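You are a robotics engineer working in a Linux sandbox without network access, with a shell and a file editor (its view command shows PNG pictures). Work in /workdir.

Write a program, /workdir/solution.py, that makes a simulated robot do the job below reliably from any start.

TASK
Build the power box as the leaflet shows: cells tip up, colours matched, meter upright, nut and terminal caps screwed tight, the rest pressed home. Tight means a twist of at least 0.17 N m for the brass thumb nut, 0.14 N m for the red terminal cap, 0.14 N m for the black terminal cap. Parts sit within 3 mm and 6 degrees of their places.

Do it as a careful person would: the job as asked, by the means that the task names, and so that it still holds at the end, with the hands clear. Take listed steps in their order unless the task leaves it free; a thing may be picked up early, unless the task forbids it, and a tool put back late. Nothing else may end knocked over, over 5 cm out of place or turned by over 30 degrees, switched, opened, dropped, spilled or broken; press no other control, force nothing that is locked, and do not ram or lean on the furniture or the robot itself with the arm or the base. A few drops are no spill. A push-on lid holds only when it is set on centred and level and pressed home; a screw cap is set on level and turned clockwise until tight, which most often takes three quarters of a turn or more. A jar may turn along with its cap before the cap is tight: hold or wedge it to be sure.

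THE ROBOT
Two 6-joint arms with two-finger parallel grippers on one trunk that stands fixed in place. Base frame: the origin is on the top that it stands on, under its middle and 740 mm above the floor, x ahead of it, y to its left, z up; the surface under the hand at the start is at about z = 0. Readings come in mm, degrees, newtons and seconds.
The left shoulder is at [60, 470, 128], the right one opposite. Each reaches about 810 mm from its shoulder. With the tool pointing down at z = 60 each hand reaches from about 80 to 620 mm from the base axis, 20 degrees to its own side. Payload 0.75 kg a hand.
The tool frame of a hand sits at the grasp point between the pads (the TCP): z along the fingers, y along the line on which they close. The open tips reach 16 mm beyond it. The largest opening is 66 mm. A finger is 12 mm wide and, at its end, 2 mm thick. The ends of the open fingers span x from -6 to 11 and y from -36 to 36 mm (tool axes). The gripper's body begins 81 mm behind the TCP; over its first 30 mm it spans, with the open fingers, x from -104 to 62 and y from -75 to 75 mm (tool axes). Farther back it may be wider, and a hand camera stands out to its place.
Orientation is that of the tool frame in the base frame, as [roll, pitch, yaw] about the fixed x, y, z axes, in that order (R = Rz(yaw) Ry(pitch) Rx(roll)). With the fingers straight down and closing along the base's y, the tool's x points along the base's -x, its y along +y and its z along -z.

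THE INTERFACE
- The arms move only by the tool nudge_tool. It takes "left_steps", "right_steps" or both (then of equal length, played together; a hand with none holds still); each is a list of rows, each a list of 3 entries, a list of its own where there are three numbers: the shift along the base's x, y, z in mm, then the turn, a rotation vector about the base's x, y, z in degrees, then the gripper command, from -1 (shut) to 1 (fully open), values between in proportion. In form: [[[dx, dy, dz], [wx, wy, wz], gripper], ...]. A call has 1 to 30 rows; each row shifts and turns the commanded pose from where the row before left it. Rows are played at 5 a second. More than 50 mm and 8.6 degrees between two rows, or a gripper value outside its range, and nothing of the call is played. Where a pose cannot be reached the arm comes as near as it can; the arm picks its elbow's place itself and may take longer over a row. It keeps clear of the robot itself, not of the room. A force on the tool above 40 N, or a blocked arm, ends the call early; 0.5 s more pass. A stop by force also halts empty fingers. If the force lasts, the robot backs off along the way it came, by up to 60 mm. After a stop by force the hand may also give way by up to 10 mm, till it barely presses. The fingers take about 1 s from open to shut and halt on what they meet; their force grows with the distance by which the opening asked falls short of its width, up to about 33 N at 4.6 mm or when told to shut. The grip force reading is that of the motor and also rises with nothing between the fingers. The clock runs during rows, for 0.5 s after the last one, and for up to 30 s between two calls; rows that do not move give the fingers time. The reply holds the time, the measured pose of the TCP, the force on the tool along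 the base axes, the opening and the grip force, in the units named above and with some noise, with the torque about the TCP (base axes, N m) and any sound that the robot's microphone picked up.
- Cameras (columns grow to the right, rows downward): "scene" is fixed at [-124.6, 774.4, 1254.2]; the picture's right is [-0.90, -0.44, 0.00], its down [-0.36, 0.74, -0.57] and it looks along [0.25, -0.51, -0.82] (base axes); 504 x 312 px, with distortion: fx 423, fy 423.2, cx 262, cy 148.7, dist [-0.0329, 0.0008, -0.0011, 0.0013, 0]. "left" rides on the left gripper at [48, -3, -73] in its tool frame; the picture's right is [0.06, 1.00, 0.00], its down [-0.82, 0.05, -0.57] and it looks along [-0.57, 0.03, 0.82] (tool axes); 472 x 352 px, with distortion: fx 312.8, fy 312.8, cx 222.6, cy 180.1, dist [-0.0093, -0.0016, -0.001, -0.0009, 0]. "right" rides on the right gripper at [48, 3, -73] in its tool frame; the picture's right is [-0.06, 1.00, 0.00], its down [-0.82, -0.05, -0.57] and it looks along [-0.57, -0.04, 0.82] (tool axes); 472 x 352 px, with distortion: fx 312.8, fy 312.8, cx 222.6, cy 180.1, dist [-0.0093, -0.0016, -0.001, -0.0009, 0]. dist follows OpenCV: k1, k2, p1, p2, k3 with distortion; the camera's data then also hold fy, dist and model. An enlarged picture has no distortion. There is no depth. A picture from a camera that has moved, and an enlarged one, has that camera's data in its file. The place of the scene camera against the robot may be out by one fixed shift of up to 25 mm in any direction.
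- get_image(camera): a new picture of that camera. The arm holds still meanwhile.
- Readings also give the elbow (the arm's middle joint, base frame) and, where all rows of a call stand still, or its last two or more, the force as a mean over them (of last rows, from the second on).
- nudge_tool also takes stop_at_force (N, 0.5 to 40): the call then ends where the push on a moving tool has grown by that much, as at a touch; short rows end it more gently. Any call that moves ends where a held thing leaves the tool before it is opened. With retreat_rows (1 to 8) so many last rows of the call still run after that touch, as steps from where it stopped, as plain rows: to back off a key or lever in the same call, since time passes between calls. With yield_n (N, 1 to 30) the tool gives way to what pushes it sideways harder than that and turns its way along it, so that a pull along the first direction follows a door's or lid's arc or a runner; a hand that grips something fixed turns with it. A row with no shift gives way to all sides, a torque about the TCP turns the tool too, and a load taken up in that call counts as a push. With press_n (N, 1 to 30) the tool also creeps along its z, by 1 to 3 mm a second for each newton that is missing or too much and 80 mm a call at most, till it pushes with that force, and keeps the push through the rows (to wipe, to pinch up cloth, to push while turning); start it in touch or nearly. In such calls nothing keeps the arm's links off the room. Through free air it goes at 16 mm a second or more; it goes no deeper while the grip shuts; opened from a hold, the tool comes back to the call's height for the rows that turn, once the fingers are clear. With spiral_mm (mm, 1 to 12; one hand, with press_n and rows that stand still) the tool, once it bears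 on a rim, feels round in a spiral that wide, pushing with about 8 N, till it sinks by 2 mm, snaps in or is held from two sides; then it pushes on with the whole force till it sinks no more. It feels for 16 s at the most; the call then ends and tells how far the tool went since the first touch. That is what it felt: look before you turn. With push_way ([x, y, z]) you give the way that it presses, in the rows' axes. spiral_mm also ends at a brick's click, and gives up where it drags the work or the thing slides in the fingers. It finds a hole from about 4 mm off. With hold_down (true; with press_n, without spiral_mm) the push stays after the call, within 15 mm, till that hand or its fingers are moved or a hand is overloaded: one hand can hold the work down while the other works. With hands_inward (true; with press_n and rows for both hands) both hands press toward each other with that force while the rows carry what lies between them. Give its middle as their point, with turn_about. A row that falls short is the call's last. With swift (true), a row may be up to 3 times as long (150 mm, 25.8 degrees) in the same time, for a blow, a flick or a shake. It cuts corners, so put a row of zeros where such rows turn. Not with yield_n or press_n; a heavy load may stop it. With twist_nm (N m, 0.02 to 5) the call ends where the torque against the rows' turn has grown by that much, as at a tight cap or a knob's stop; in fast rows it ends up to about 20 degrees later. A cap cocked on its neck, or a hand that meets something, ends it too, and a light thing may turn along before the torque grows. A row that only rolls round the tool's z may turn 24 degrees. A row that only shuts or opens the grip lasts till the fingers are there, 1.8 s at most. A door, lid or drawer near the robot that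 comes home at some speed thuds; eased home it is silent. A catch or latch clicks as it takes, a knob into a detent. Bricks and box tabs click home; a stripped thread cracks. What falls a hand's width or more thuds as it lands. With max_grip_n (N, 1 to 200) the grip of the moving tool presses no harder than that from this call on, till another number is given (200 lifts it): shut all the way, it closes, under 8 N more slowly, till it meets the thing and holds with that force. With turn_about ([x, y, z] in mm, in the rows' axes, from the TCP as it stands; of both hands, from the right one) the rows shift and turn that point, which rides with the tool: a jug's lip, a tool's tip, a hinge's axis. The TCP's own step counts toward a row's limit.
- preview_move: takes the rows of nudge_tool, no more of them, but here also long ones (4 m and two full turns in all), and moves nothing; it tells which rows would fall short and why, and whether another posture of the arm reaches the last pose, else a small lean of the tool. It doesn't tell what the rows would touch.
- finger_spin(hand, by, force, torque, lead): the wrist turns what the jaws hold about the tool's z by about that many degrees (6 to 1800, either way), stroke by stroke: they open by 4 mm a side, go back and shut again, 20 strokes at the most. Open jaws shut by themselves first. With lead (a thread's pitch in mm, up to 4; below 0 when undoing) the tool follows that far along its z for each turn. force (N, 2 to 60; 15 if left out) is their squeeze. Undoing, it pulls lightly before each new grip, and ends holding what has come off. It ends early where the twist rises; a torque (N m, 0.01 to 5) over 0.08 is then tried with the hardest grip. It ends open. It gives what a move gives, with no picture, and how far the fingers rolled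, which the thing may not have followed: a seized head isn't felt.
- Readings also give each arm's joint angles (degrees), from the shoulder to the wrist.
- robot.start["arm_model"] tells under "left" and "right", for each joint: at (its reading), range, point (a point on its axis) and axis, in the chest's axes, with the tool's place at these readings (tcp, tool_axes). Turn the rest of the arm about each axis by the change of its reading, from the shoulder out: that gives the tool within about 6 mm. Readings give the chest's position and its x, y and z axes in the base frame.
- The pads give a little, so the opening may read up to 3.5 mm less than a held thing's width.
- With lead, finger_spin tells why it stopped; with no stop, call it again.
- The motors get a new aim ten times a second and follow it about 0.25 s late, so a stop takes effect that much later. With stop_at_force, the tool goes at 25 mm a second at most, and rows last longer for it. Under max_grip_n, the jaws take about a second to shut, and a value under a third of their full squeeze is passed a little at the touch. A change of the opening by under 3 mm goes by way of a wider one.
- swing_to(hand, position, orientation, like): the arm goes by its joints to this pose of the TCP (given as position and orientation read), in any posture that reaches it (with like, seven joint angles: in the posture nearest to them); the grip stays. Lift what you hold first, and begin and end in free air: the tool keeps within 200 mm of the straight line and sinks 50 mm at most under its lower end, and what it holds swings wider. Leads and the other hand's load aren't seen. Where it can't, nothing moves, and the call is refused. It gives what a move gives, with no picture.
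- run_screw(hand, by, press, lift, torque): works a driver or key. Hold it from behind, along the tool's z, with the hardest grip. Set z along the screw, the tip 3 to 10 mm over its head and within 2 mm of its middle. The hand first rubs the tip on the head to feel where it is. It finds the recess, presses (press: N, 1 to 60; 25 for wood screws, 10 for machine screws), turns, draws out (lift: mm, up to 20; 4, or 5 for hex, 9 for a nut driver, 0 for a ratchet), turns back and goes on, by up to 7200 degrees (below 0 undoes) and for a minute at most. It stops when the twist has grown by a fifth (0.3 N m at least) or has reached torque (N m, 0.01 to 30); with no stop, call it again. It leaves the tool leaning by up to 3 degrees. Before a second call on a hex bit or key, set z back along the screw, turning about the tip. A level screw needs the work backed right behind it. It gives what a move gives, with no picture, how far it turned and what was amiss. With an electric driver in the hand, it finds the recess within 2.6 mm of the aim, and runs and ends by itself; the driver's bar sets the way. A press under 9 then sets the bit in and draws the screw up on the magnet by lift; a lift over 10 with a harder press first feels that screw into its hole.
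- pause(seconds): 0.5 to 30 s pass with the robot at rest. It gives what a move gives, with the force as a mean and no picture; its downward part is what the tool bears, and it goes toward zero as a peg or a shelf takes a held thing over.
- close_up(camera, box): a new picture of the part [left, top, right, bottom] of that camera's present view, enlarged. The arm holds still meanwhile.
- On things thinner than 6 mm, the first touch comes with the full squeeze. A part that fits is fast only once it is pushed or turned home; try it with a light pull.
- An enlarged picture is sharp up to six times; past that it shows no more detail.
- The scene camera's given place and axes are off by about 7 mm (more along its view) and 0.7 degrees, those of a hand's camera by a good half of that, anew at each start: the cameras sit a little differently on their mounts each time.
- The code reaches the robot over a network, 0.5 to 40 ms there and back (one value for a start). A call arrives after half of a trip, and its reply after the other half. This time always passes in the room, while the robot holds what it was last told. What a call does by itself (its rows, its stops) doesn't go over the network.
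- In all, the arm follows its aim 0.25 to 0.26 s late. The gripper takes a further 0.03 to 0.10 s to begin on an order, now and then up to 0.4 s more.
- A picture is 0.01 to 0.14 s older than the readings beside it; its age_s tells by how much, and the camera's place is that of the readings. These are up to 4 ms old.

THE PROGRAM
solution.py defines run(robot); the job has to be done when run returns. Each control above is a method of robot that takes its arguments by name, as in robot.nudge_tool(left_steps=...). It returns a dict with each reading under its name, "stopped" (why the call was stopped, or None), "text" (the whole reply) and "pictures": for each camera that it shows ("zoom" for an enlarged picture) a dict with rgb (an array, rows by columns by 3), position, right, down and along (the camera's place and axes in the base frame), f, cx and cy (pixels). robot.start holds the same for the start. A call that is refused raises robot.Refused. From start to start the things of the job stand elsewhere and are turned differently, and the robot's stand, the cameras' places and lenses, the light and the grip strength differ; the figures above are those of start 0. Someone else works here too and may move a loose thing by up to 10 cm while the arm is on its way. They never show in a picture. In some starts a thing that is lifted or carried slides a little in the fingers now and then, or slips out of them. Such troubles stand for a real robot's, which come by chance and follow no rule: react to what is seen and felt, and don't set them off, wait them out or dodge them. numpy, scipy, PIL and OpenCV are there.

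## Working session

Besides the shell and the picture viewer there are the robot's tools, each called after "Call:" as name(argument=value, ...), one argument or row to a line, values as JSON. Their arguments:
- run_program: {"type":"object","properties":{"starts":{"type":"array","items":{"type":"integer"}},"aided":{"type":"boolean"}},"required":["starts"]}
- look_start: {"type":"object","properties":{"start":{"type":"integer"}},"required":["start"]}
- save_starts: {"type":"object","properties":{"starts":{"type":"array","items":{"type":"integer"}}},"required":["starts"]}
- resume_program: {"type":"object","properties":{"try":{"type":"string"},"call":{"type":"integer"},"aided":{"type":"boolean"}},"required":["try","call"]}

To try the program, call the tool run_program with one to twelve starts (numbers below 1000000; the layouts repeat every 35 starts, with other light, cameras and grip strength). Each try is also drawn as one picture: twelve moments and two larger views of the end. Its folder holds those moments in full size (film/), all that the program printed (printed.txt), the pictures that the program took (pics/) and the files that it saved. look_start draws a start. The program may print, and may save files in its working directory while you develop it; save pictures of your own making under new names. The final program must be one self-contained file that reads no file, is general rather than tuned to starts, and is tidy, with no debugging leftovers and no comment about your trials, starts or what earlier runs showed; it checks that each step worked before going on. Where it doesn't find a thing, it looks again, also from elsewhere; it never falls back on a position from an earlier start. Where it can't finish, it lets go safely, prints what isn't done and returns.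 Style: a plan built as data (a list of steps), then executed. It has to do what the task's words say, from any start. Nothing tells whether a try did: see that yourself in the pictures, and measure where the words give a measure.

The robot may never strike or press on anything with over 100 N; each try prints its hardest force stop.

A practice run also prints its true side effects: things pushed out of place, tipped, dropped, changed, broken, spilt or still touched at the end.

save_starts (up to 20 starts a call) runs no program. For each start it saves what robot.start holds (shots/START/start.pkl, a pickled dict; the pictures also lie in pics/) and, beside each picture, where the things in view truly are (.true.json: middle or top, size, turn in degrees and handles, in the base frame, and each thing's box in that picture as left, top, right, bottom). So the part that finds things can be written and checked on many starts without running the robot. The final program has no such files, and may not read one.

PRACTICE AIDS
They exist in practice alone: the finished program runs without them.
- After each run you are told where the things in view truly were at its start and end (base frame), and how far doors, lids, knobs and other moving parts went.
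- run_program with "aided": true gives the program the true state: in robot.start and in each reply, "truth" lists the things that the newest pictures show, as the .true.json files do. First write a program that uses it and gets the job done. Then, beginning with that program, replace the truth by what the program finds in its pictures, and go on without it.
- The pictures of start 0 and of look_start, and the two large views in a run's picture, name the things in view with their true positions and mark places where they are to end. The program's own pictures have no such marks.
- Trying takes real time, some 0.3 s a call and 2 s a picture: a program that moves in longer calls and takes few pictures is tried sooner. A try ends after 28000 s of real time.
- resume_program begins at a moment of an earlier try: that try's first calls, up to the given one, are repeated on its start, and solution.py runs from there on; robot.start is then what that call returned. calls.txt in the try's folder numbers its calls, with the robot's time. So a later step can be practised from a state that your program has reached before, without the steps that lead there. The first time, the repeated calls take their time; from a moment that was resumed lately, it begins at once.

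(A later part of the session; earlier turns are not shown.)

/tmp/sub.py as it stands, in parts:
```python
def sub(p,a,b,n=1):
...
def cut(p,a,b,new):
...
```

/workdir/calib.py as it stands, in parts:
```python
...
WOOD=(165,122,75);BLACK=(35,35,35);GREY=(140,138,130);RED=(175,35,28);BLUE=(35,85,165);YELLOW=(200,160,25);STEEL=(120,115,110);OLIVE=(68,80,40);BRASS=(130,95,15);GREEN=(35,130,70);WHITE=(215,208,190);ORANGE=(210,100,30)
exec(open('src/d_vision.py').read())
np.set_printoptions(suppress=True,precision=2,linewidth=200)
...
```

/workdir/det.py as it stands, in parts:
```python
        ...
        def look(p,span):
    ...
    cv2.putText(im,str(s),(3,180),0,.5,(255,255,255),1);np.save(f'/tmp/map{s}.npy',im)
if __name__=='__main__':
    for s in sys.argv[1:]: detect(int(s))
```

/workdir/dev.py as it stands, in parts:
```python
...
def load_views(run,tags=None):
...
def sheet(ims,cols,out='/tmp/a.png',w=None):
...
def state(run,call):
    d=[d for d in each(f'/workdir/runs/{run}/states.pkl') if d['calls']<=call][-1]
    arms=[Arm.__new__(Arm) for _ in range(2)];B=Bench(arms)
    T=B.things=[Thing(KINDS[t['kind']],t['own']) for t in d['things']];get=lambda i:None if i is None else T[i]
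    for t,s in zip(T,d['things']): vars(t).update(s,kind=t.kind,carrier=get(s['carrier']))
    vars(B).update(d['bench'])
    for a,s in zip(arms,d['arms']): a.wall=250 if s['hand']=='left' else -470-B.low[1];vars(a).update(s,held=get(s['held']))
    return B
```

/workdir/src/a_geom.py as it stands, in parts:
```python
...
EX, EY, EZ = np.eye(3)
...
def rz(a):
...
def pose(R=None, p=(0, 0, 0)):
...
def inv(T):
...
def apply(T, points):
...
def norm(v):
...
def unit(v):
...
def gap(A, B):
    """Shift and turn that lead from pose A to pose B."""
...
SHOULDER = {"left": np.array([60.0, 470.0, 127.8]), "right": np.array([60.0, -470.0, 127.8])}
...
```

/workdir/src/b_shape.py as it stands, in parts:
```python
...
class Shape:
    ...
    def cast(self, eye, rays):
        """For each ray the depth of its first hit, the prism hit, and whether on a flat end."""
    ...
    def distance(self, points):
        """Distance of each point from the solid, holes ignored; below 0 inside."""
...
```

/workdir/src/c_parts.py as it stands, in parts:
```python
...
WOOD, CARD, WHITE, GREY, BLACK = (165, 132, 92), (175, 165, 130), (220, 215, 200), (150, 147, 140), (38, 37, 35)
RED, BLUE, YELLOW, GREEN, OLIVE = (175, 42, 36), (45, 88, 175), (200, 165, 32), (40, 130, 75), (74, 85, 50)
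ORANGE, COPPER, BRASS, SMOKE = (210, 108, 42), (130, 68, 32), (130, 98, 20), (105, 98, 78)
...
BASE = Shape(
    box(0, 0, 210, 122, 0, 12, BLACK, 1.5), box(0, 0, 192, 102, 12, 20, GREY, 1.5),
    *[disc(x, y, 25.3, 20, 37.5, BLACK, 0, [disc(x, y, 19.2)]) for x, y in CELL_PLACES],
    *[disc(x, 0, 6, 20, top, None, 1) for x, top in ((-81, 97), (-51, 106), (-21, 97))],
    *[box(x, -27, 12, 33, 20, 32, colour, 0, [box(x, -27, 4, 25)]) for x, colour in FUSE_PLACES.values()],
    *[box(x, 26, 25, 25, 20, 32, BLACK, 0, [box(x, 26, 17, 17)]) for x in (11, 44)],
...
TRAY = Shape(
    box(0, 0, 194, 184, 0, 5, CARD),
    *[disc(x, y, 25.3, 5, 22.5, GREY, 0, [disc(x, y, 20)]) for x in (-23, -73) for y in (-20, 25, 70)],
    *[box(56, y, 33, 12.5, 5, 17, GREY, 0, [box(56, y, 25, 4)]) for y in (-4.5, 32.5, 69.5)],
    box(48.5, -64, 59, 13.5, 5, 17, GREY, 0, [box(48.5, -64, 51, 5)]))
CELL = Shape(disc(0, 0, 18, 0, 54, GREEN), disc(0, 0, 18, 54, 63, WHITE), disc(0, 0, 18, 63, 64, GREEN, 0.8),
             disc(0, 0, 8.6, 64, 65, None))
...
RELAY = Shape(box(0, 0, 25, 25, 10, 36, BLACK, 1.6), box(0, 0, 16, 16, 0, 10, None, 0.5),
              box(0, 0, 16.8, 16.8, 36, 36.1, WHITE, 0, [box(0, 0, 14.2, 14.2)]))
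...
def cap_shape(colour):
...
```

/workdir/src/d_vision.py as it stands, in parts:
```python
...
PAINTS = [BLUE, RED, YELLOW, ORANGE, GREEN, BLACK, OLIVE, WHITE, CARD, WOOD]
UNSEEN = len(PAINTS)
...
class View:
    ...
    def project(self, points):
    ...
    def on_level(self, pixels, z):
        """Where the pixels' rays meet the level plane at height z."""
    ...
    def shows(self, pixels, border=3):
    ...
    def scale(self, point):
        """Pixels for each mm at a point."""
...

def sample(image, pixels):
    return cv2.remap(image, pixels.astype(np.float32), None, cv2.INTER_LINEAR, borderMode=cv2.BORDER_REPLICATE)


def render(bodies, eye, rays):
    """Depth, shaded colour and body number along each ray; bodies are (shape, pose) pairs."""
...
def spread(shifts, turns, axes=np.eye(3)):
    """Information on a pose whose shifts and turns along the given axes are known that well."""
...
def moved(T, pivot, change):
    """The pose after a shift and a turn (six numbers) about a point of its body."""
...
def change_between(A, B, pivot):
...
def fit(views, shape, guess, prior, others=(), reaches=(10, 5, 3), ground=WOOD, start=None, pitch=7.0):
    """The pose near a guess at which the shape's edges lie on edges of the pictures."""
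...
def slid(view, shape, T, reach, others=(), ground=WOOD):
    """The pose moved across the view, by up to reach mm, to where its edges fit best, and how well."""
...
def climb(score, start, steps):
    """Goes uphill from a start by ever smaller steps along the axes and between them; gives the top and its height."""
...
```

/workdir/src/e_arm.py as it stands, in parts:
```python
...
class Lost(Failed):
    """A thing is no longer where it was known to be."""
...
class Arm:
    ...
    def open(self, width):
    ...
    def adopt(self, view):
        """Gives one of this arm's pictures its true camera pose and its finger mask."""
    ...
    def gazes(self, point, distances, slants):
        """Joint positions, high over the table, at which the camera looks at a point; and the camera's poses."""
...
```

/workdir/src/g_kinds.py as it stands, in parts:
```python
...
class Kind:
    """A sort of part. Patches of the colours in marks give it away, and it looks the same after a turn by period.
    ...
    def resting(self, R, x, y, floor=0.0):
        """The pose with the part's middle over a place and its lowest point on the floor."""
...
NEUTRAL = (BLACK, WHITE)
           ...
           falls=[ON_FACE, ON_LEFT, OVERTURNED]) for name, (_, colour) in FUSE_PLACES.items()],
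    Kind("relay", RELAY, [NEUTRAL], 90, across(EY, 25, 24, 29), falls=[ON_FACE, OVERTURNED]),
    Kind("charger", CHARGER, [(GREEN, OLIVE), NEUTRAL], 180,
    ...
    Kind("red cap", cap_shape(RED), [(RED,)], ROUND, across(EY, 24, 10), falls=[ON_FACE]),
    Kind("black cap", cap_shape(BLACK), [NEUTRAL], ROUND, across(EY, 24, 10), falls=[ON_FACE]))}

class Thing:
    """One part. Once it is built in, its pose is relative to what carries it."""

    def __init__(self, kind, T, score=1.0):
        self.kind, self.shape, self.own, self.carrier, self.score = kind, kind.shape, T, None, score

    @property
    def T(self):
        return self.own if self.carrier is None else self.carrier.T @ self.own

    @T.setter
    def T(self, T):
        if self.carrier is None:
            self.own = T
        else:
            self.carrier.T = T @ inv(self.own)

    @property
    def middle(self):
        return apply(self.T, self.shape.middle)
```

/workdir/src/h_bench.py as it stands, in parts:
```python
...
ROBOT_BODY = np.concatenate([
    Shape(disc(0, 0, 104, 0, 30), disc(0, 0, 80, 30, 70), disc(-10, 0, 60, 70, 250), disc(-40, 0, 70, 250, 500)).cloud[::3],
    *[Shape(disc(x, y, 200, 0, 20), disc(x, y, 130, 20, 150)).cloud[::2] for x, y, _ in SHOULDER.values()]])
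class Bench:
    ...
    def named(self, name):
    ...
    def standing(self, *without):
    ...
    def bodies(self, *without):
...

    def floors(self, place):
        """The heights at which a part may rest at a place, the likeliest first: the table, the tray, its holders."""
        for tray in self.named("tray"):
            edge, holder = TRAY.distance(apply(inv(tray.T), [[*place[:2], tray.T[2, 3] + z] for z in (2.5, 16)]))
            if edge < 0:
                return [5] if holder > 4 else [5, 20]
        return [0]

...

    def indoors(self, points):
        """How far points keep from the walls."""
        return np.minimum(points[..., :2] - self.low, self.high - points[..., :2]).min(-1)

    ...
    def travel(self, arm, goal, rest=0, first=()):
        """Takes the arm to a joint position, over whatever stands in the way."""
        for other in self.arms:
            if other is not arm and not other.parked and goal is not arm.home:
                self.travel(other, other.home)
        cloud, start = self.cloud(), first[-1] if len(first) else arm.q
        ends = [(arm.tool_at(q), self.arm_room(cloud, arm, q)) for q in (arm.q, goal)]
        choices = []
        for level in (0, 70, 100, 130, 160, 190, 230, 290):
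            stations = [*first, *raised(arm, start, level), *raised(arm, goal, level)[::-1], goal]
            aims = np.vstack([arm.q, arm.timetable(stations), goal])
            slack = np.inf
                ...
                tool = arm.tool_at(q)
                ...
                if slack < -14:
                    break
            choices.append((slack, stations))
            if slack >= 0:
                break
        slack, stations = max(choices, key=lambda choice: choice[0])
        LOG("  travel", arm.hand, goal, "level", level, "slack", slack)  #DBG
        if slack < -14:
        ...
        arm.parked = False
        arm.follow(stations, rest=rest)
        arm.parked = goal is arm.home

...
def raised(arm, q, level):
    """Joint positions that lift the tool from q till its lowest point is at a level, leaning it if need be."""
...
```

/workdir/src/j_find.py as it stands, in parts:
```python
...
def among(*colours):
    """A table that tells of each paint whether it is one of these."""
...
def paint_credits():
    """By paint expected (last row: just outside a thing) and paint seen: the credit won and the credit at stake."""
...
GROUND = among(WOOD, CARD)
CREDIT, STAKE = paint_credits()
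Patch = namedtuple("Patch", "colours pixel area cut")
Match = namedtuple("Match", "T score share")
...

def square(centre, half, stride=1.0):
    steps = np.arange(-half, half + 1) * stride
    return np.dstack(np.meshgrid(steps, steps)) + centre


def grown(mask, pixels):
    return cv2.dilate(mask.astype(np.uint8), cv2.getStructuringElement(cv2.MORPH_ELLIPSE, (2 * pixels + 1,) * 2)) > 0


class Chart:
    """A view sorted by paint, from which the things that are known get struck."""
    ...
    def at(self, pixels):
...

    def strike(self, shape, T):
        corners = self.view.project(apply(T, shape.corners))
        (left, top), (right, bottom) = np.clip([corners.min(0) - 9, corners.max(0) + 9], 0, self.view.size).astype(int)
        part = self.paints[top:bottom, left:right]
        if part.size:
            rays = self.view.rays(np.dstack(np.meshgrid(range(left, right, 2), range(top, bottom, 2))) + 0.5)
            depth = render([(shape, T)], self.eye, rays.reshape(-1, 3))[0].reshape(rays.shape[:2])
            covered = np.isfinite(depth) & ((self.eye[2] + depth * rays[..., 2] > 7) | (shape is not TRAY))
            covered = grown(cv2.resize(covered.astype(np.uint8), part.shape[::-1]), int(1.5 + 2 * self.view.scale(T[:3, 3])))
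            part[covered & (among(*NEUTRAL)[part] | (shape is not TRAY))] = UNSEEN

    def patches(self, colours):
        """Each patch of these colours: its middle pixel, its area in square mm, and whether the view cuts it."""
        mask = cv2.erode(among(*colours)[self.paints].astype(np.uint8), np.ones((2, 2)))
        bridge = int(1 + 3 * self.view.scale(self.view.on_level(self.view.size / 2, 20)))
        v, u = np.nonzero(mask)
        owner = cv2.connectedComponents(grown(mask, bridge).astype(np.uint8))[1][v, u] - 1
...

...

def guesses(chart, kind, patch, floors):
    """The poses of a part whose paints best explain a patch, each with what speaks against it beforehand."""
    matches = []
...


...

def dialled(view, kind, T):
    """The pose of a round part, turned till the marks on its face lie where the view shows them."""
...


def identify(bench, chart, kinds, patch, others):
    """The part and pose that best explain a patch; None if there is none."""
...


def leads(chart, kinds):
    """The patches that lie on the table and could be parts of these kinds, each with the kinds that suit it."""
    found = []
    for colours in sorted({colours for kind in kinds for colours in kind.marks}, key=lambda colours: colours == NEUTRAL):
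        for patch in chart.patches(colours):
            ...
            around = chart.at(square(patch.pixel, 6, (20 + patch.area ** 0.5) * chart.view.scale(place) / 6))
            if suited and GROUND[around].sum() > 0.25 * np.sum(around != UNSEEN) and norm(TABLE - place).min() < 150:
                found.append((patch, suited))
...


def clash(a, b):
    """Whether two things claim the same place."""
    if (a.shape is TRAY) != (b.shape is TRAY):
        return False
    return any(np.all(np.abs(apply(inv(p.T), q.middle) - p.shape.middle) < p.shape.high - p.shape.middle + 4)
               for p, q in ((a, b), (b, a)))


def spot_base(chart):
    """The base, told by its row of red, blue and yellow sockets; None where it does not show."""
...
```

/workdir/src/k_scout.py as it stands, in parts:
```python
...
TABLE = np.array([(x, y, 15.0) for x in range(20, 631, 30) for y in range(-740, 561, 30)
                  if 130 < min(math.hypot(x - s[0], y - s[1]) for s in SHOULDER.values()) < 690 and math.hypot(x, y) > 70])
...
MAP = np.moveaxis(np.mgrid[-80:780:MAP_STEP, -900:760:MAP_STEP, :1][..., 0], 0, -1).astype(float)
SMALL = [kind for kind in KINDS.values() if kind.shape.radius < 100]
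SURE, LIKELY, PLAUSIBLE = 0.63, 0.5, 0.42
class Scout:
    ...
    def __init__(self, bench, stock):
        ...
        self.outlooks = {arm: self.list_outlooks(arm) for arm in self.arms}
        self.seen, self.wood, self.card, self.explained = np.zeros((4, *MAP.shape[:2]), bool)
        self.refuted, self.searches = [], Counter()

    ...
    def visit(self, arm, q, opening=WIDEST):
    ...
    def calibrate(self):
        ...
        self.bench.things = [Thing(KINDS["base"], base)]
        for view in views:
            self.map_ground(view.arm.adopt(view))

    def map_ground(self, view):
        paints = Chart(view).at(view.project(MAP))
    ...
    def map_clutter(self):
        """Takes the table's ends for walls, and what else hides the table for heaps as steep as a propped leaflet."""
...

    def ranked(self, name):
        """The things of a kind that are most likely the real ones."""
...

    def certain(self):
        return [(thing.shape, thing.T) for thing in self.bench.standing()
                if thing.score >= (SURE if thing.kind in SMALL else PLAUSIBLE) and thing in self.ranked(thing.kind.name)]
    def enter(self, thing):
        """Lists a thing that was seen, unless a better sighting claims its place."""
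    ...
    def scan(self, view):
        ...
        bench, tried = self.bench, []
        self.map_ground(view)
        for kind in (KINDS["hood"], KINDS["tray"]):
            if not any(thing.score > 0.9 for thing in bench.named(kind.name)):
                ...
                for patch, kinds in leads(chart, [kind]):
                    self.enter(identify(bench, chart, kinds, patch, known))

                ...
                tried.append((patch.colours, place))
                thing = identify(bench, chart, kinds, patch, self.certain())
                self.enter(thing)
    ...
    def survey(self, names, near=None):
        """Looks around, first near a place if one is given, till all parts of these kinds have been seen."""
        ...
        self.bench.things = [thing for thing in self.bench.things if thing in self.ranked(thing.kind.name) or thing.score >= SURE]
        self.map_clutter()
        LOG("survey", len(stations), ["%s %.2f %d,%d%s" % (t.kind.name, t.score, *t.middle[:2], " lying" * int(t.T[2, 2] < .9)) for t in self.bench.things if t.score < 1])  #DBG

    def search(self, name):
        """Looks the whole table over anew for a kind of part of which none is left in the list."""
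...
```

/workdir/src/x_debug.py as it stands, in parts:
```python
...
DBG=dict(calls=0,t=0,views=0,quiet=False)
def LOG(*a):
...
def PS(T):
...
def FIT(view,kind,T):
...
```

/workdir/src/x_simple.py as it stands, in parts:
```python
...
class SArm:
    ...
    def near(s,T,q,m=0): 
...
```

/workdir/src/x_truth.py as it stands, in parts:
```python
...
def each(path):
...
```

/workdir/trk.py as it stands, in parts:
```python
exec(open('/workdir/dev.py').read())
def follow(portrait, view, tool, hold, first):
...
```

```bash
cd /workdir && for d in runs/01[4-9]_* runs/02*; do [ -f $d/log.txt ] && n=$(grep -c 'gripped.* of 18' $d/log.txt) && echo -n "${d#runs/}:$n/$(grep -c -E 'left the tool' $d/log.txt) "; done | sed 's/_start/_/g'; echo; for s in 2 18 26; do grep -B3 'left the tool' runs/025_start$s/log.txt | sed -E "s/ +/ /g" | grep -v -E 'travel|gripped|^--' | cut -c1-250; done; grep -h 'left the tool' runs/014_start0/log.txt runs/016_start3/log.txt | cut -c1-250
```

```text
014_1:4/0 014_3:4/0 014_9:4/0 021_1:6/0 021_3:6/0 025_18:7/2 025_2:7/1 025_26:10/3 025_5:6/0 
 147 134.0 > nudge_ {'left_steps': 1} [235.63 146.04 62.75] F [-0.4 2.3 5.1] M [0.11, 0.2, 0.07] w 16.9 32.8 
 148 136.0 > nudge_ {'left_steps': 7} [312.32 50.45 170.31] F [ 9. -16.9 3.2] M [0.19, 0.15, 0.05] w 0.0 26.1 STOP stopped in row 7 (left hand): the held thing left the tool; the commanded pose is now the measured one stopped in row 7 (left hand): th
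 238 207.3 > nudge_ {'left_steps': 1} [466.56 221.18 68.3 ] F [-2.5 0.6 4.9] M [0.1, 0.1, -0.01] w 17.0 33.6 
 239 209.4 > nudge_ {'left_steps': 8} [386.09 70.46 171.78] F [ 10.3 -11.9 4.4] M [0.32, 0.17, 0.03] w 0.0 25.5 STOP stopped in row 8 (left hand): the held thing left the tool; the commanded pose is now the measured one stopped in row 8 (left hand): 
 319 282.2 > nudge_ {'left_steps': 1} [495.98 175.89 20.73] F [ 5.6 -6.2 -0.2] M [0.28, 0.21, 0.23] w 17.0 32.6 
 320 284.4 > nudge_ {'left_steps': 23} [438.68 82.84 135.81] F [ 12.9 -14.8 1.4] M [0.12, 0.38, 0.05] w 0.0 25.6 STOP stopped in row 9 (left hand): the held thing left the tool; the commanded pose is now the measured one stopped in row 9 (left hand):
 269 251.5 > nudge_ {'left_steps': 1} [379.53 108.06 75.61] F [ 1.3 -1.1 5.6] M [0.33, 0.3, 0.0] w 16.8 22.6 
 270 253.5 > nudge_ {'left_steps': 9} [415.47 12.22 182.56] F [ 12.9 -16. 4.3] M [0.04, 0.16, -0.03] w 0.0 17.9 STOP stopped in row 8 (left hand): the held thing left the tool; the commanded pose is now the measured one stopped in row 8 (left hand): 
 370 346.3 > nudge_ {'right_steps': 1} [119.28 -29.85 22.32] F [-0.3 -2. 4.6] M [-0.24, -0.07, 0.01] w 17.2 23.4 
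 371 348.5 > nudge_ {'right_steps': 30} [175.73 -29.83 124.4 ] F [ -2.3 -15.8 -3. ] M [0.24, -0.13, 0.12] w 0.0 17.9 STOP stopped in row 8 (right hand): the held thing left the tool; the commanded pose is now the measured one stopped in row 8 (right 
 398 382.3 > nudge_ {'right_steps': 1} [146.49 -50.07 20.49] F [ 0.1 -2.5 2.8] M [-0.06, -0.19, 0.01] w 17.2 23.2 
 399 386.3 > nudge_ {'right_steps': 21} [313.73 -55.31 160.16] F [2.2 4.7 2.3] M [0.24, -0.24, 0.07] w 0.0 18.2 STOP stopped in row 17 (right hand): the held thing left the tool; the commanded pose is now the measured one stopped in row 17 (right han
  58   77.0       > nudge_ {'right_steps': 10} [ 406.95 -114.51  213.32] F [14.9 12.3  5.5] M [0.07, 0.24, -0.02] w 0.0 24.6 STOP stopped in row 8 (right hand): the held thing left the tool; the commanded pose is now the measured one stopped in row 8
  58   77.0 FAILED the right arm was stopped: stopped in row 8 (right hand): the held thing left the tool; the commanded pose is now the measured one
  43  301.6       > nudge_ {'right_steps': 15, 'twist_nm': 0.12} [332.72 -33.7  119.52] F [5.4 9.5 4.2] M [-0.34, 0.12, 0.0] w 0.0 16.3 STOP stopped in row 14 (right hand): the held thing left the tool; the commanded pose is now the measured one stop
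```

```bash
cd /workdir && cat > near.py <<'E'
exec(open('/workdir/dev.py').read())
# near.py run x y [n]: views that show a place, with their paints
def views_of(run,p,wide=None):
    d=next(each(f'/workdir/runs/{run}/states.pkl'));B=state(run,d['calls']);A={a.hand:a for a in B.arms};out=[]
    for v in load_views(run,lambda x,n:x['call']<=d['calls'] and np.abs(x['errors'][:6]).max()>0):
        v.arm.gains=A[v.hand].gains
        if v.shows(v.project(p[None]),15)[0] and (wide is None or wide==(v.f<320)): out.append(v)
    return B,out
def painted(c): return np.array(PAINTS+[(255,0,255)],np.uint8)[c.paints]
if __name__=='__main__':
  ims=[]
  for a in sys.argv[1:]:
    run,x,y=a.split(',');run=run.replace('_','_start');p=np.array([float(x),float(y),15])
    B,V=views_of(run,p);known=[(t.shape,t.T) for t in B.things if t.score>.6]
    print(run,[(v.number,int(v.f)) for v in V])
    for v in [v for v in V if v.f<320][:3]+[v for v in V if v.f>320][:2]:
        g=square(v.project(p),90,v.scale(p)*70/90);im=sample(v.rgb,g);cv2.putText(im,str(v.number),(3,14),0,.5,(255,255,0),1)
        ims+=[np.vstack([im,cv2.remap(painted(Chart(v,known)),g.astype(np.float32),None,0)])]
    ims+=[ims[0]*0]*(-len(ims)%5)
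  sheet(ims,10)
E
./py near.py 025_20,480,261 025_20,345,222 025_26,485,151 025_2,420,222; grep -h ' survey ' runs/025_start26/log.txt | head -1 | grep -o "'relay[^']*'";  grep -h ' survey ' runs/025_start2/log.txt | head -1 | grep -o "'charger[^']*'"
```

```text
025_start20 [(24, 1221), (40, 308), (41, 1254), (56, 308), (73, 308), (77, 308), (96, 308), (100, 308), (118, 308)]
025_start20 [(40, 308), (41, 1254), (56, 308), (65, 308), (73, 308), (77, 308), (83, 308), (93, 308), (96, 308), (100, 308), (111, 308), (113, 308), (118, 308), (124, 308), (133, 308)]
025_start26 [(23, 308), (33, 308), (39, 1086), (49, 308), (57, 308), (78, 308), (80, 1153), (102, 308), (110, 308), (120, 308), (131, 308)]
025_start2 [(23, 308), (36, 1187), (37, 1186), (39, 308), (45, 1189), (69, 1209)]
'relay 0.76 317,392'
'relay 0.67 484,155 lying'
'charger 0.57 406,220'
```

View /tmp/a.png

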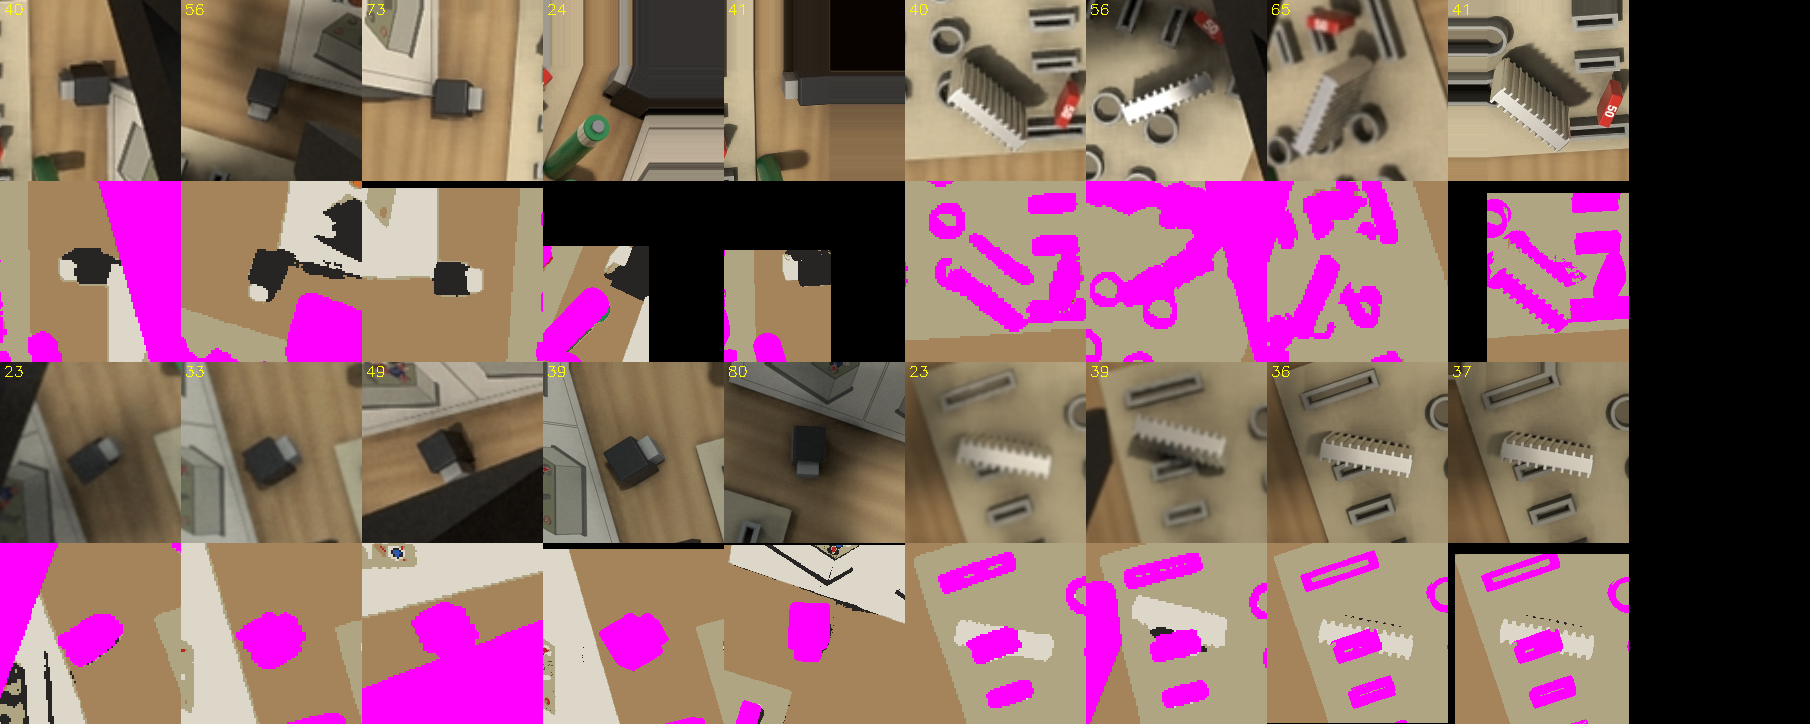

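```bash
cd /workdir && cat sub.py && cat >> src/d_vision.py <<'E'
def trace(portraits, view, guess, grip):
    """The pose to which a body has slid or swivelled about the y axis of a grip, and its likeness there."""
    def poses(changes):
        T = np.tile(np.eye(4), (len(changes), 1, 1))
        T[:, :3, :3], T[:, :3, 3] = Rotation.from_rotvec(changes[:, 3:], degrees=True).as_matrix(), changes[:, :3]
        return grip @ T @ inv(grip) @ guess

    def judge(blur, every):
        scores = [portrait.likeness(view, guess, blur, every) for portrait in portraits]

        def merit(changes):
            sizes = (changes / usual) ** 2
            return (np.mean([score(poses(changes)) for score in scores], 0)
                    - 0.025 * np.log1p(sizes).sum(1) - 0.002 * sizes[:, 1::2].sum(1))
        return merit

    usual, coarse, fine = np.array([2, 1, 1, 1.5, 4, 3]), judge(0.5, 3), judge(0.25, 2)
    grid = np.array(list(itertools.product(range(-9, 10), [0], (-4, 0, 4), [0], range(-40, 41, 4), [0])), float)
    change, likeness = max((climb(fine, start, usual / 3) for start in (np.zeros(6), grid[coarse(grid).argmax()])),
                           key=lambda top: top[1])
    return poses(change[None])[0], likeness


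E
cat > /tmp/e.py <<'E'
exec(open('/workdir/sub.py').read())
# ---- finding
f='src/j_find.py'
cut(f,'def square(','def grown(','')
sub('src/d_vision.py','def sample(image, pixels):','''def square(centre, half, stride=1.0):
    steps = np.arange(-half, half + 1) * stride
    return np.dstack(np.meshgrid(steps, steps)) + centre


def sample(image, pixels):''')
cut(f,'    def strike(','    def patches(','''    def strike(self, shape, T):
        """Blanks a thing out; of one so large that a part may lie on it, only the paints that may be its own."""
        corners = self.view.project(apply(T, shape.corners))
        (left, top), (right, bottom) = np.clip([corners.min(0) - 9, corners.max(0) + 9], 0, self.view.size).astype(int)
        part = self.paints[top:bottom, left:right]
        if not part.size:
            return
        rays = self.view.rays(np.dstack(np.meshgrid(range(left, right, 2), range(top, bottom, 2))) + 0.5)
        depth, hit, _ = shape.cast(apply(inv(T), self.eye), rays.reshape(-1, 3) @ T[:3, :3])
        for colour in {prism.colour for prism in shape.prisms} - {CARD}:
            covered = np.isfinite(depth) & np.array([prism.colour == colour for prism in shape.prisms])[hit]
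            covered = cv2.resize(covered.reshape(rays.shape[:2]).astype(np.uint8), part.shape[::-1])
            own = among(*NEUTRAL, *SHADES.get(colour, PAINTS) if shape.radius > 45 else PAINTS)
            part[grown(covered, int(1.5 + 2 * self.view.scale(T[:3, 3]))) & own[part]] = UNSEEN

''')
sub(f,'CREDIT, STAKE = paint_credits()','''SHADES = {GREY: (), BLACK: (BLUE,), None: (), OLIVE: (OLIVE, GREEN), ORANGE: (ORANGE, RED)}
CREDIT, STAKE = paint_credits()''')
cut(f,'def guesses(','def dialled(','''def guesses(charts, kind, patch, floors):
    """The poses of a part whose paints best explain a patch of the first chart, each with what speaks against it beforehand."""
    matches = []
    for (rank, R), floor in itertools.product(enumerate(kind.rests), floors):
        place = charts[0].view.on_level(patch.pixel, apply(kind.resting(R, 0, 0, floor), kind.shape.middle)[2])
        doubt = 0.03 * rank + 0.02 * floors.index(floor) * (len(charts) == 1)
        for yaw in range(0, kind.period if abs(R[2, 2]) > 0.5 else 360, 10 if kind.shape.radius > 45 else 15):
            match = charts[0].match(kind.shape, kind.resting(rz(yaw) @ R, *place[:2], floor), kind.shape.radius / 5, patch)
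            score = np.mean([match.score] + [chart.match(kind.shape, match.T, 4).score for chart in charts[1:]])
            matches.append(((rank, floor, yaw // 60), (score - 2 * doubt, doubt, kind, match.T)))
    best = dict(sorted(matches, key=lambda entry: entry[1][0]))
    return sorted(best.values(), key=lambda guess: -guess[0])[:6]


def examine(bench, charts, kind, T, others, reach=4.0):
    """Fits a part of this kind near a pose and scores how well its paints and edges agree.
    Seen from several sides, it may also lie askew or at another height."""
    views, shape, matches = [chart.view for chart in charts], kind.shape, []
    start = slid(views[0], shape, T, reach, others)[0]
    trials = [(start, spread((8 + reach, 8 + reach, 0.7), (3, 3, 12) if bench.uneven(T[:3, 3]) else (1, 1, 12)), 0.0)]
    if len(views) > 1:
        trials += [(moved(start, shape.middle, np.array([0, 0, 0, *tilt, 0])), spread(10, 15), 0.04)
                   for tilt in ((0, 0), (18, 0), (-18, 0), (0, 18), (0, -18))]
    for start, prior, doubt in trials:
        found = fit(views, shape, T, prior, others, reaches=(14, 10, 6, 3) if doubt else (10, 6, 3), start=start, pitch=5)
        if kind.dial and found.score > 0.2:
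            found = fit(views, shape, dialled(views[0], kind, found.T), prior, others, reaches=(5, 3), pitch=5)
        edges = found.score if len(views) == 1 else np.mean(
            [fit([view], shape, found.T, spread(0.5, 0.3), others, reaches=(5, 3), pitch=5).score for view in views])
        paints, share = np.mean([chart.match(shape, found.T, 0)[1:] for chart in charts], 0)
        DBG.setdefault("alt", []).append((kind.name, found.T, paints, edges, share))  #DBG
        matches.append(Match(found.T, 0.4 * paints + 0.6 * edges - doubt, share))
    return max(matches, key=lambda match: match.score)


''')
cut(f,'def identify(','def leads(','''def identify(bench, charts, kinds, patch, others):
    """The part and pose that best explain a patch of the first chart; None if there is none."""
    floors = bench.floors(charts[0].view, patch.pixel)
    options = sorted(((score - 0.04 * rank, *rest) for kind in kinds
                      for rank, (score, *rest) in enumerate(guesses(charts, kind, patch, [*kind.perches, *floors]))),
                     key=lambda guess: -guess[0])
    things = []
    for score, doubt, kind, T in options[:10]:
        if score > max(0.3, options[0][0] - 0.33):
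            found = examine(bench, charts, kind, T, others)
            things.append(Thing(kind, found.T, found.score * (0.45 + 0.55 * found.share) - doubt))
    return max(things, key=lambda thing: thing.score, default=None)


''')
sub(f,'key=lambda colours: colours == NEUTRAL):','key=lambda colours: (BLACK in colours, -len(colours))):')
sub(f,'''            if suited and GROUND[around].sum() > 0.25 * np.sum(around != UNSEEN) and norm(TABLE - place).min() < 150:''',
'''            foreign = np.sum(~GROUND[around] & (around != UNSEEN))
            if suited and foreign < max(3 * GROUND[around].sum(), 0.2 * around.size) and norm(TABLE - place).min() < 150:''')
cut(f,'def clash(','def spot_base(','''def clash(a, b):
    """Whether two things claim the same place."""
    margin = 4 if a.kind in SMALL and b.kind in SMALL else 0
    return any(p.shape.distance(apply(inv(p.T), [q.middle]))[0] < margin for p, q in ((a, b), (b, a))
               if (p.shape is TRAY) == (q.shape is TRAY))


''')
sub(f,"    margin = 4 if a.kind in SMALL and b.kind in SMALL else 0\n","    margin = 4 if a.kind in SMALL and b.kind in SMALL else 20 * (a.kind is b.kind)\n")
# ---- kinds
f='src/g_kinds.py'
sub(f,'Kind("relay", RELAY, [NEUTRAL]','Kind("relay", RELAY, [NEUTRAL, (BLACK,)]')
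sub(f,'cap_shape(BLACK), [NEUTRAL]','cap_shape(BLACK), [NEUTRAL, (BLACK,)]')
sub(f,'''    """One part. Once it is built in, its pose is relative to what carries it."""''','''    """One part. Once it is built in, its pose is relative to what carries it. Plain means that its pose is beyond doubt."""''')
sub(f,"self.kind, self.shape, self.own, self.carrier, self.score = kind, kind.shape, T, None, score","self.kind, self.shape, self.own, self.carrier, self.score, self.plain = kind, kind.shape, T, None, score, False")
# ---- bench
f='src/h_bench.py'
cut(f,'    def floors(','    def indoors(','''    def floors(self, view, pixel):
        """The heights at which a part that shows at a pixel may rest, the likeliest first."""
        eye, ray, place = view.camera[:3, 3], view.rays([pixel]), view.on_level(pixel, 20)
        large = [(shape, T) for shape, T in self.bodies() if shape.radius > 45 and shape is not TRAY]
        top = eye[2] + render(large, eye, ray)[0][0] * ray[0, 2]
        for tray in self.named("tray"):
            edge, holder = TRAY.distance(apply(inv(tray.T), [[*place[:2], tray.T[2, 3] + z] for z in (2.5, 16)]))
            if edge < 0:
                return [5] if holder > 4 else [5, 20]
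        return [0] if top < 0 else [0, 20, 35] if top < 40 else [0, top]

    def uneven(self, place):
        return any(shape.distance(apply(inv(T), [place]))[0] < 35 for shape, T in self.bodies() if shape in (TRAY, BASE))

''')
cut(f,'        for level in (0, 70,','            aims = np.vstack','''        for swerve, level in itertools.product((0, 20, 40), (0, 70, 100, 130, 160, 190, 230, 290)):
            up, down = [start, *raised(arm, start, level)], [goal, *raised(arm, goal, level)]
            detour = [(up[-1] + down[-1]) / 2 + np.eye(6)[0] * swerve * arm.side] if swerve else []
            stations = [*first, *up[1:], *detour, *down[::-1]]
''')
sub(f,'''            choices.append((slack, stations))
            if slack >= 0:''','''            choices.append((slack - swerve / 10, stations))
            if slack >= 0:''')
sub(f,'"level", level, "slack"','"level", level, swerve, "slack"')
sub(f,"arm.follow(stations, rest=rest)","arm.follow(stations, 0.6 if arm.held else 1.0, rest)")
# ---- scout
f='src/k_scout.py'
sub(f,'''        self.seen, self.wood, self.card, self.explained = np.zeros((4, *MAP.shape[:2]), bool)
        self.refuted, self.searches = [], Counter()''','''        self.views, self.refuted, self.searches = [], [], Counter()''')
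sub(f,'''        for view in views:
            self.map_ground(view.arm.adopt(view))
''','''        self.views = [view.arm.adopt(view) for view in views]
''')
cut(f,'    def map_ground(','    def ranked(','''    def map_table(self):
        """Takes the table's ends for walls, what hides its far side for propped leaflets, and other strangers for heaps."""
        bench, known = self.bench, self.certain()
        space = MAP + np.multiply.outer([0, 20, 40], EZ)[:, None, None]
        paints = np.array([Chart(view, known).at(view.project(np.vstack(space))) for view in self.views])
        seen, wood, card = (mask.sum(0).reshape(space.shape[:3]) for mask in (paints != UNSEEN, among(WOOD)[paints], among(CARD)[paints]))
        parts = np.vstack([ROBOT_BODY] + [apply(thing.T, thing.shape.cloud) for thing in bench.things if thing.score > LIKELY])
        explained = cKDTree(parts[:, :2]).query(MAP[..., :2], distance_upper_bound=14)[0] < 14
        regions = ndimage.label(ndimage.binary_opening(wood[0] > 0.1 * seen[0]))[0]
        table = regions == np.bincount(regions[regions > 0]).argmax()
        bench.low[1], bench.high[0] = min(MAP[table, 1].min(), -570), max(MAP[table, 0].max(), 650)
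        for arm in self.arms:
            arm.wall = max(arm.wall, (arm.side * (MAP[table, 1] - SHOULDER[arm.hand][1])).max())
        beyond = ~ndimage.binary_fill_holes(table | explained)
        beyond = beyond[tuple(ndimage.distance_transform_edt((seen[0] == 0) & ~explained, return_indices=True)[1])]
        beyond = ndimage.binary_opening(beyond & (MAP[..., 0] > 430), np.ones((2, 2)))
        height = 2.5 * (MAP[..., 0] - np.maximum.accumulate(np.where(beyond, 0, MAP[..., 0])))
        heaps = ndimage.binary_opening((wood + 0.6 * card < 0.34 * seen) & ~explained & ~beyond, np.ones((1, 2, 2)))
        heaps[2] &= heaps[1]
        clutter = np.vstack([(MAP + height[..., None] * EZ)[beyond & (height < 290)], space[heaps] + 10 * EZ])
        bench.clutter = clutter[(clutter[:, 0] > 0) & (bench.indoors(clutter) > 0)]
        bench.doubtful = MAP[~table & ~explained]

    def take_stock(self):
        self.survey(self.stock)
        self.map_table()
        for thing in self.bench.things:
            rolls = thing.kind.round and thing.shape is not CELL and thing.T[2, 2] < 0.9
            thing.plain = thing.shape.radius > 45 or (thing.score >= SURE and not rolls and not self.bench.uneven(thing.T[:3, 3]))

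''')
sub(f,"        self.map_ground(view)\n","        self.views.append(view)\n")
sub(f,"        self.map_clutter()\n","")
sub(f,"self.enter(identify(bench, chart, kinds, patch, known))","self.enter(identify(bench, [chart], kinds, patch, known))")
sub(f,"thing = identify(bench, chart, kinds, patch, self.certain())","thing = identify(bench, [chart], kinds, patch, self.certain())")
sub(f,"    def certain(self):\n        return [(thing.shape, thing.T) for thing in self.bench.standing()","    def certain(self, *without):\n        return [(thing.shape, thing.T) for thing in self.bench.standing(*without)")
sub(f,'''    def search(self, name):''','''    def study(self, thing):
        """Looks at a part from above and from two sides to learn for sure what it is and how it lies."""
        bench, others, charts = self.bench, self.certain(thing), []
        arm = min(self.arms, key=lambda arm: norm(thing.middle - SHOULDER[arm.hand]) + 100 * arm.parked)
        q, cameras = arm.gazes(thing.middle, (280, 340, 400), range(-30, 46, 15))
        ways = unit(cameras[:, :3, 3] - thing.middle)
        bother = np.isfinite(render(others, thing.middle, ways)[0]) / 2 + norm(cameras[:, :3, 3] - thing.middle) / 3000
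        fresh, apart = ways[:, 2], np.ones(len(q))
        for _ in range(3):
            best = np.argmax(fresh - bother - np.abs(q - arm.q).max(1) / 1500)
            fresh = apart = np.minimum(apart, np.minimum(norm(ways - ways[best]), 0.6))
            if self.visit(arm, q[best]):
                charts.append(Chart(arm.look(thing.middle, 2 * thing.shape.radius + 60), others))
        sightings = [identify(bench, charts[i:] + charts[:i], kinds, patch, others) for i, chart in enumerate(charts[:2])
                     for patch, kinds in leads(chart, SMALL if thing.score < SURE else [thing.kind])
                     if norm(chart.view.on_level(patch.pixel, thing.middle[2]) - thing.middle) < 35]
        self.confirm(thing, charts, sightings, others)
        bench.clutter = bench.clutter[(thing.shape.distance(apply(inv(thing.T), bench.clutter * [1, 1, 0] + thing.middle * EZ)) > 12)]
        thing.plain = True

    def confirm(self, thing, charts, sightings, others, reach=4.0):
        """Gives a part the pose that fits the charts best, unless they show nothing or something else there."""
        before, found = thing.T, examine(self.bench, charts, thing.kind, thing.T, others, reach)
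        score = found.score + 0.06 if thing.plain else found.score * (0.45 + 0.55 * found.share)
        best = max((other for other in [Thing(thing.kind, found.T, score), *sightings] if other and norm(other.middle - thing.middle) < 40),
                   key=lambda other: other.score, default=Thing(thing.kind, before, 0.0))
        LOG("  locate" if thing.plain else "  STUDY", thing.kind.name, "view", charts[0].view.number, found.score, found.share, "known", thing.score, "best", best.kind.name, best.score, change_between(before, best.T, thing.shape.middle), PS(best.T))  #DBG
        [FIT(chart.view, best.kind, best.T) for chart in charts]  #DBG
        if best.kind is not thing.kind or best.score < np.clip(1 - thing.score, 0.38, 0.47):
            self.refuted.append(thing)
            raise Lost(thing, "is not where it was seen")
        alike = (best.T @ pose(rz(turn)) for turn in range(0, 360, thing.kind.period))
        thing.T, thing.score = min(alike, key=lambda T: norm(gap(before, T)[1])), max(thing.score, best.score, SURE)

    def search(self, name):''')
E
./py /tmp/e.py; cat det.py | head -60
```

```text
def sub(p,a,b,n=1):
    p='/workdir/src/'+p+'.py';s=open(p).read();assert a in s,(p,a);open(p,'w').write(s.replace(a,b) if n==0 else s.replace(a,b,n))
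def cut(p,a,b,new):
    p='/workdir/src/'+p+'.py';s=open(p).read();i=s.index(a);j=s.index(b,i+1) if b else len(s);open(p,'w').write(s[:i]+new+s[j:])
# offline survey on run 019's pictures: zooms are taken from the recorded ones where they fit, else enlarged from the full view
from dev import *
def detect(s):
    base,V,T=survey_data(s);t0=time.time();bench=Bench([]);bench.things=[Thing(KINDS['base'],base)];S=Scout(bench,Counter(p.part for p in PLAN)+Counter(['base','tray']));n=[0]
    for v,Z in V:
        def look(p,span):
            n[0]+=1;z=min(Z,key=lambda z:norm(z.project(p)-z.size/2),default=None)
            return z if z and norm(z.project(p)-z.size/2)<110 else v
        v.arm.look=look;S.scan(v)
    S.tour=lambda *a:[];S.survey(S.stock)
    out=[];left=list(T)
    for f in bench.things:
        t=min(T,key=lambda t:norm(t.middle-f.middle));d=norm(t.middle-f.middle)
        if d<14 and t.kind is f.kind:
            if t in left: left.remove(t)
            a=angle(t.T[:3,2],f.T[:3,2]) if f.kind.period==15 else min(norm(rotvec(inv(t.T)@f.T@pose(rz(k)))) for k in range(0,360,f.kind.period))
            if d>6 or a>10 or f.score<.5: out.append('%s %.2f !!d%.0f a%.0f'%(f.kind.name,f.score,d,a))
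        elif d<14 or f.score<.55 or f not in S.ranked(f.kind.name): out.append('%s %.2f @%d,%d%s%s'%(f.kind.name.upper(),f.score,*f.middle[:2],' lying' if f.T[2,2]<.9 else '',' !!is '+t.kind.name if d<14 else ''))
    print(s,'%.0fs'%(time.time()-t0),n,'; '.join(out)+''.join(' !!MISSED %s %d,%d'%(t.kind.name,*t.middle[:2]) for t in left),'short',dict(S.stock-Counter(t.kind.name for t in bench.things)),bench.low,bench.high,flush=True)
    im=np.zeros((186,340,3),np.uint8)
    for p in sorted(bench.cloud().tolist(),key=lambda p:p[2]): cv2.circle(im,(int((800-p[1])/5),int((800-p[0])/5)),1,(0,90,160),-1)
    for p in bench.clutter: cv2.circle(im,(int((800-p[1])/5),int((800-p[0])/5)),1,(255,255-min(255,p[2]),0),-1)
    cv2.putText(im,str(s),(3,180),0,.5,(255,255,255),1);np.save(f'/tmp/map{s}.npy',im)
if __name__=='__main__':
    for s in sys.argv[1:]: detect(int(s))Traceback (most recent call last):
  File "/tmp/e.py", line 4, in <module>
    cut(f,'def square(','def grown(','')
    ~~~^^^^^^^^^^^^^^^^^^^^^^^^^^^^^^^^^
  File "<string>", line 4, in cut
FileNotFoundError: [Errno 2] No such file or directory: '/workdir/src/src/j_find.py.py'
```

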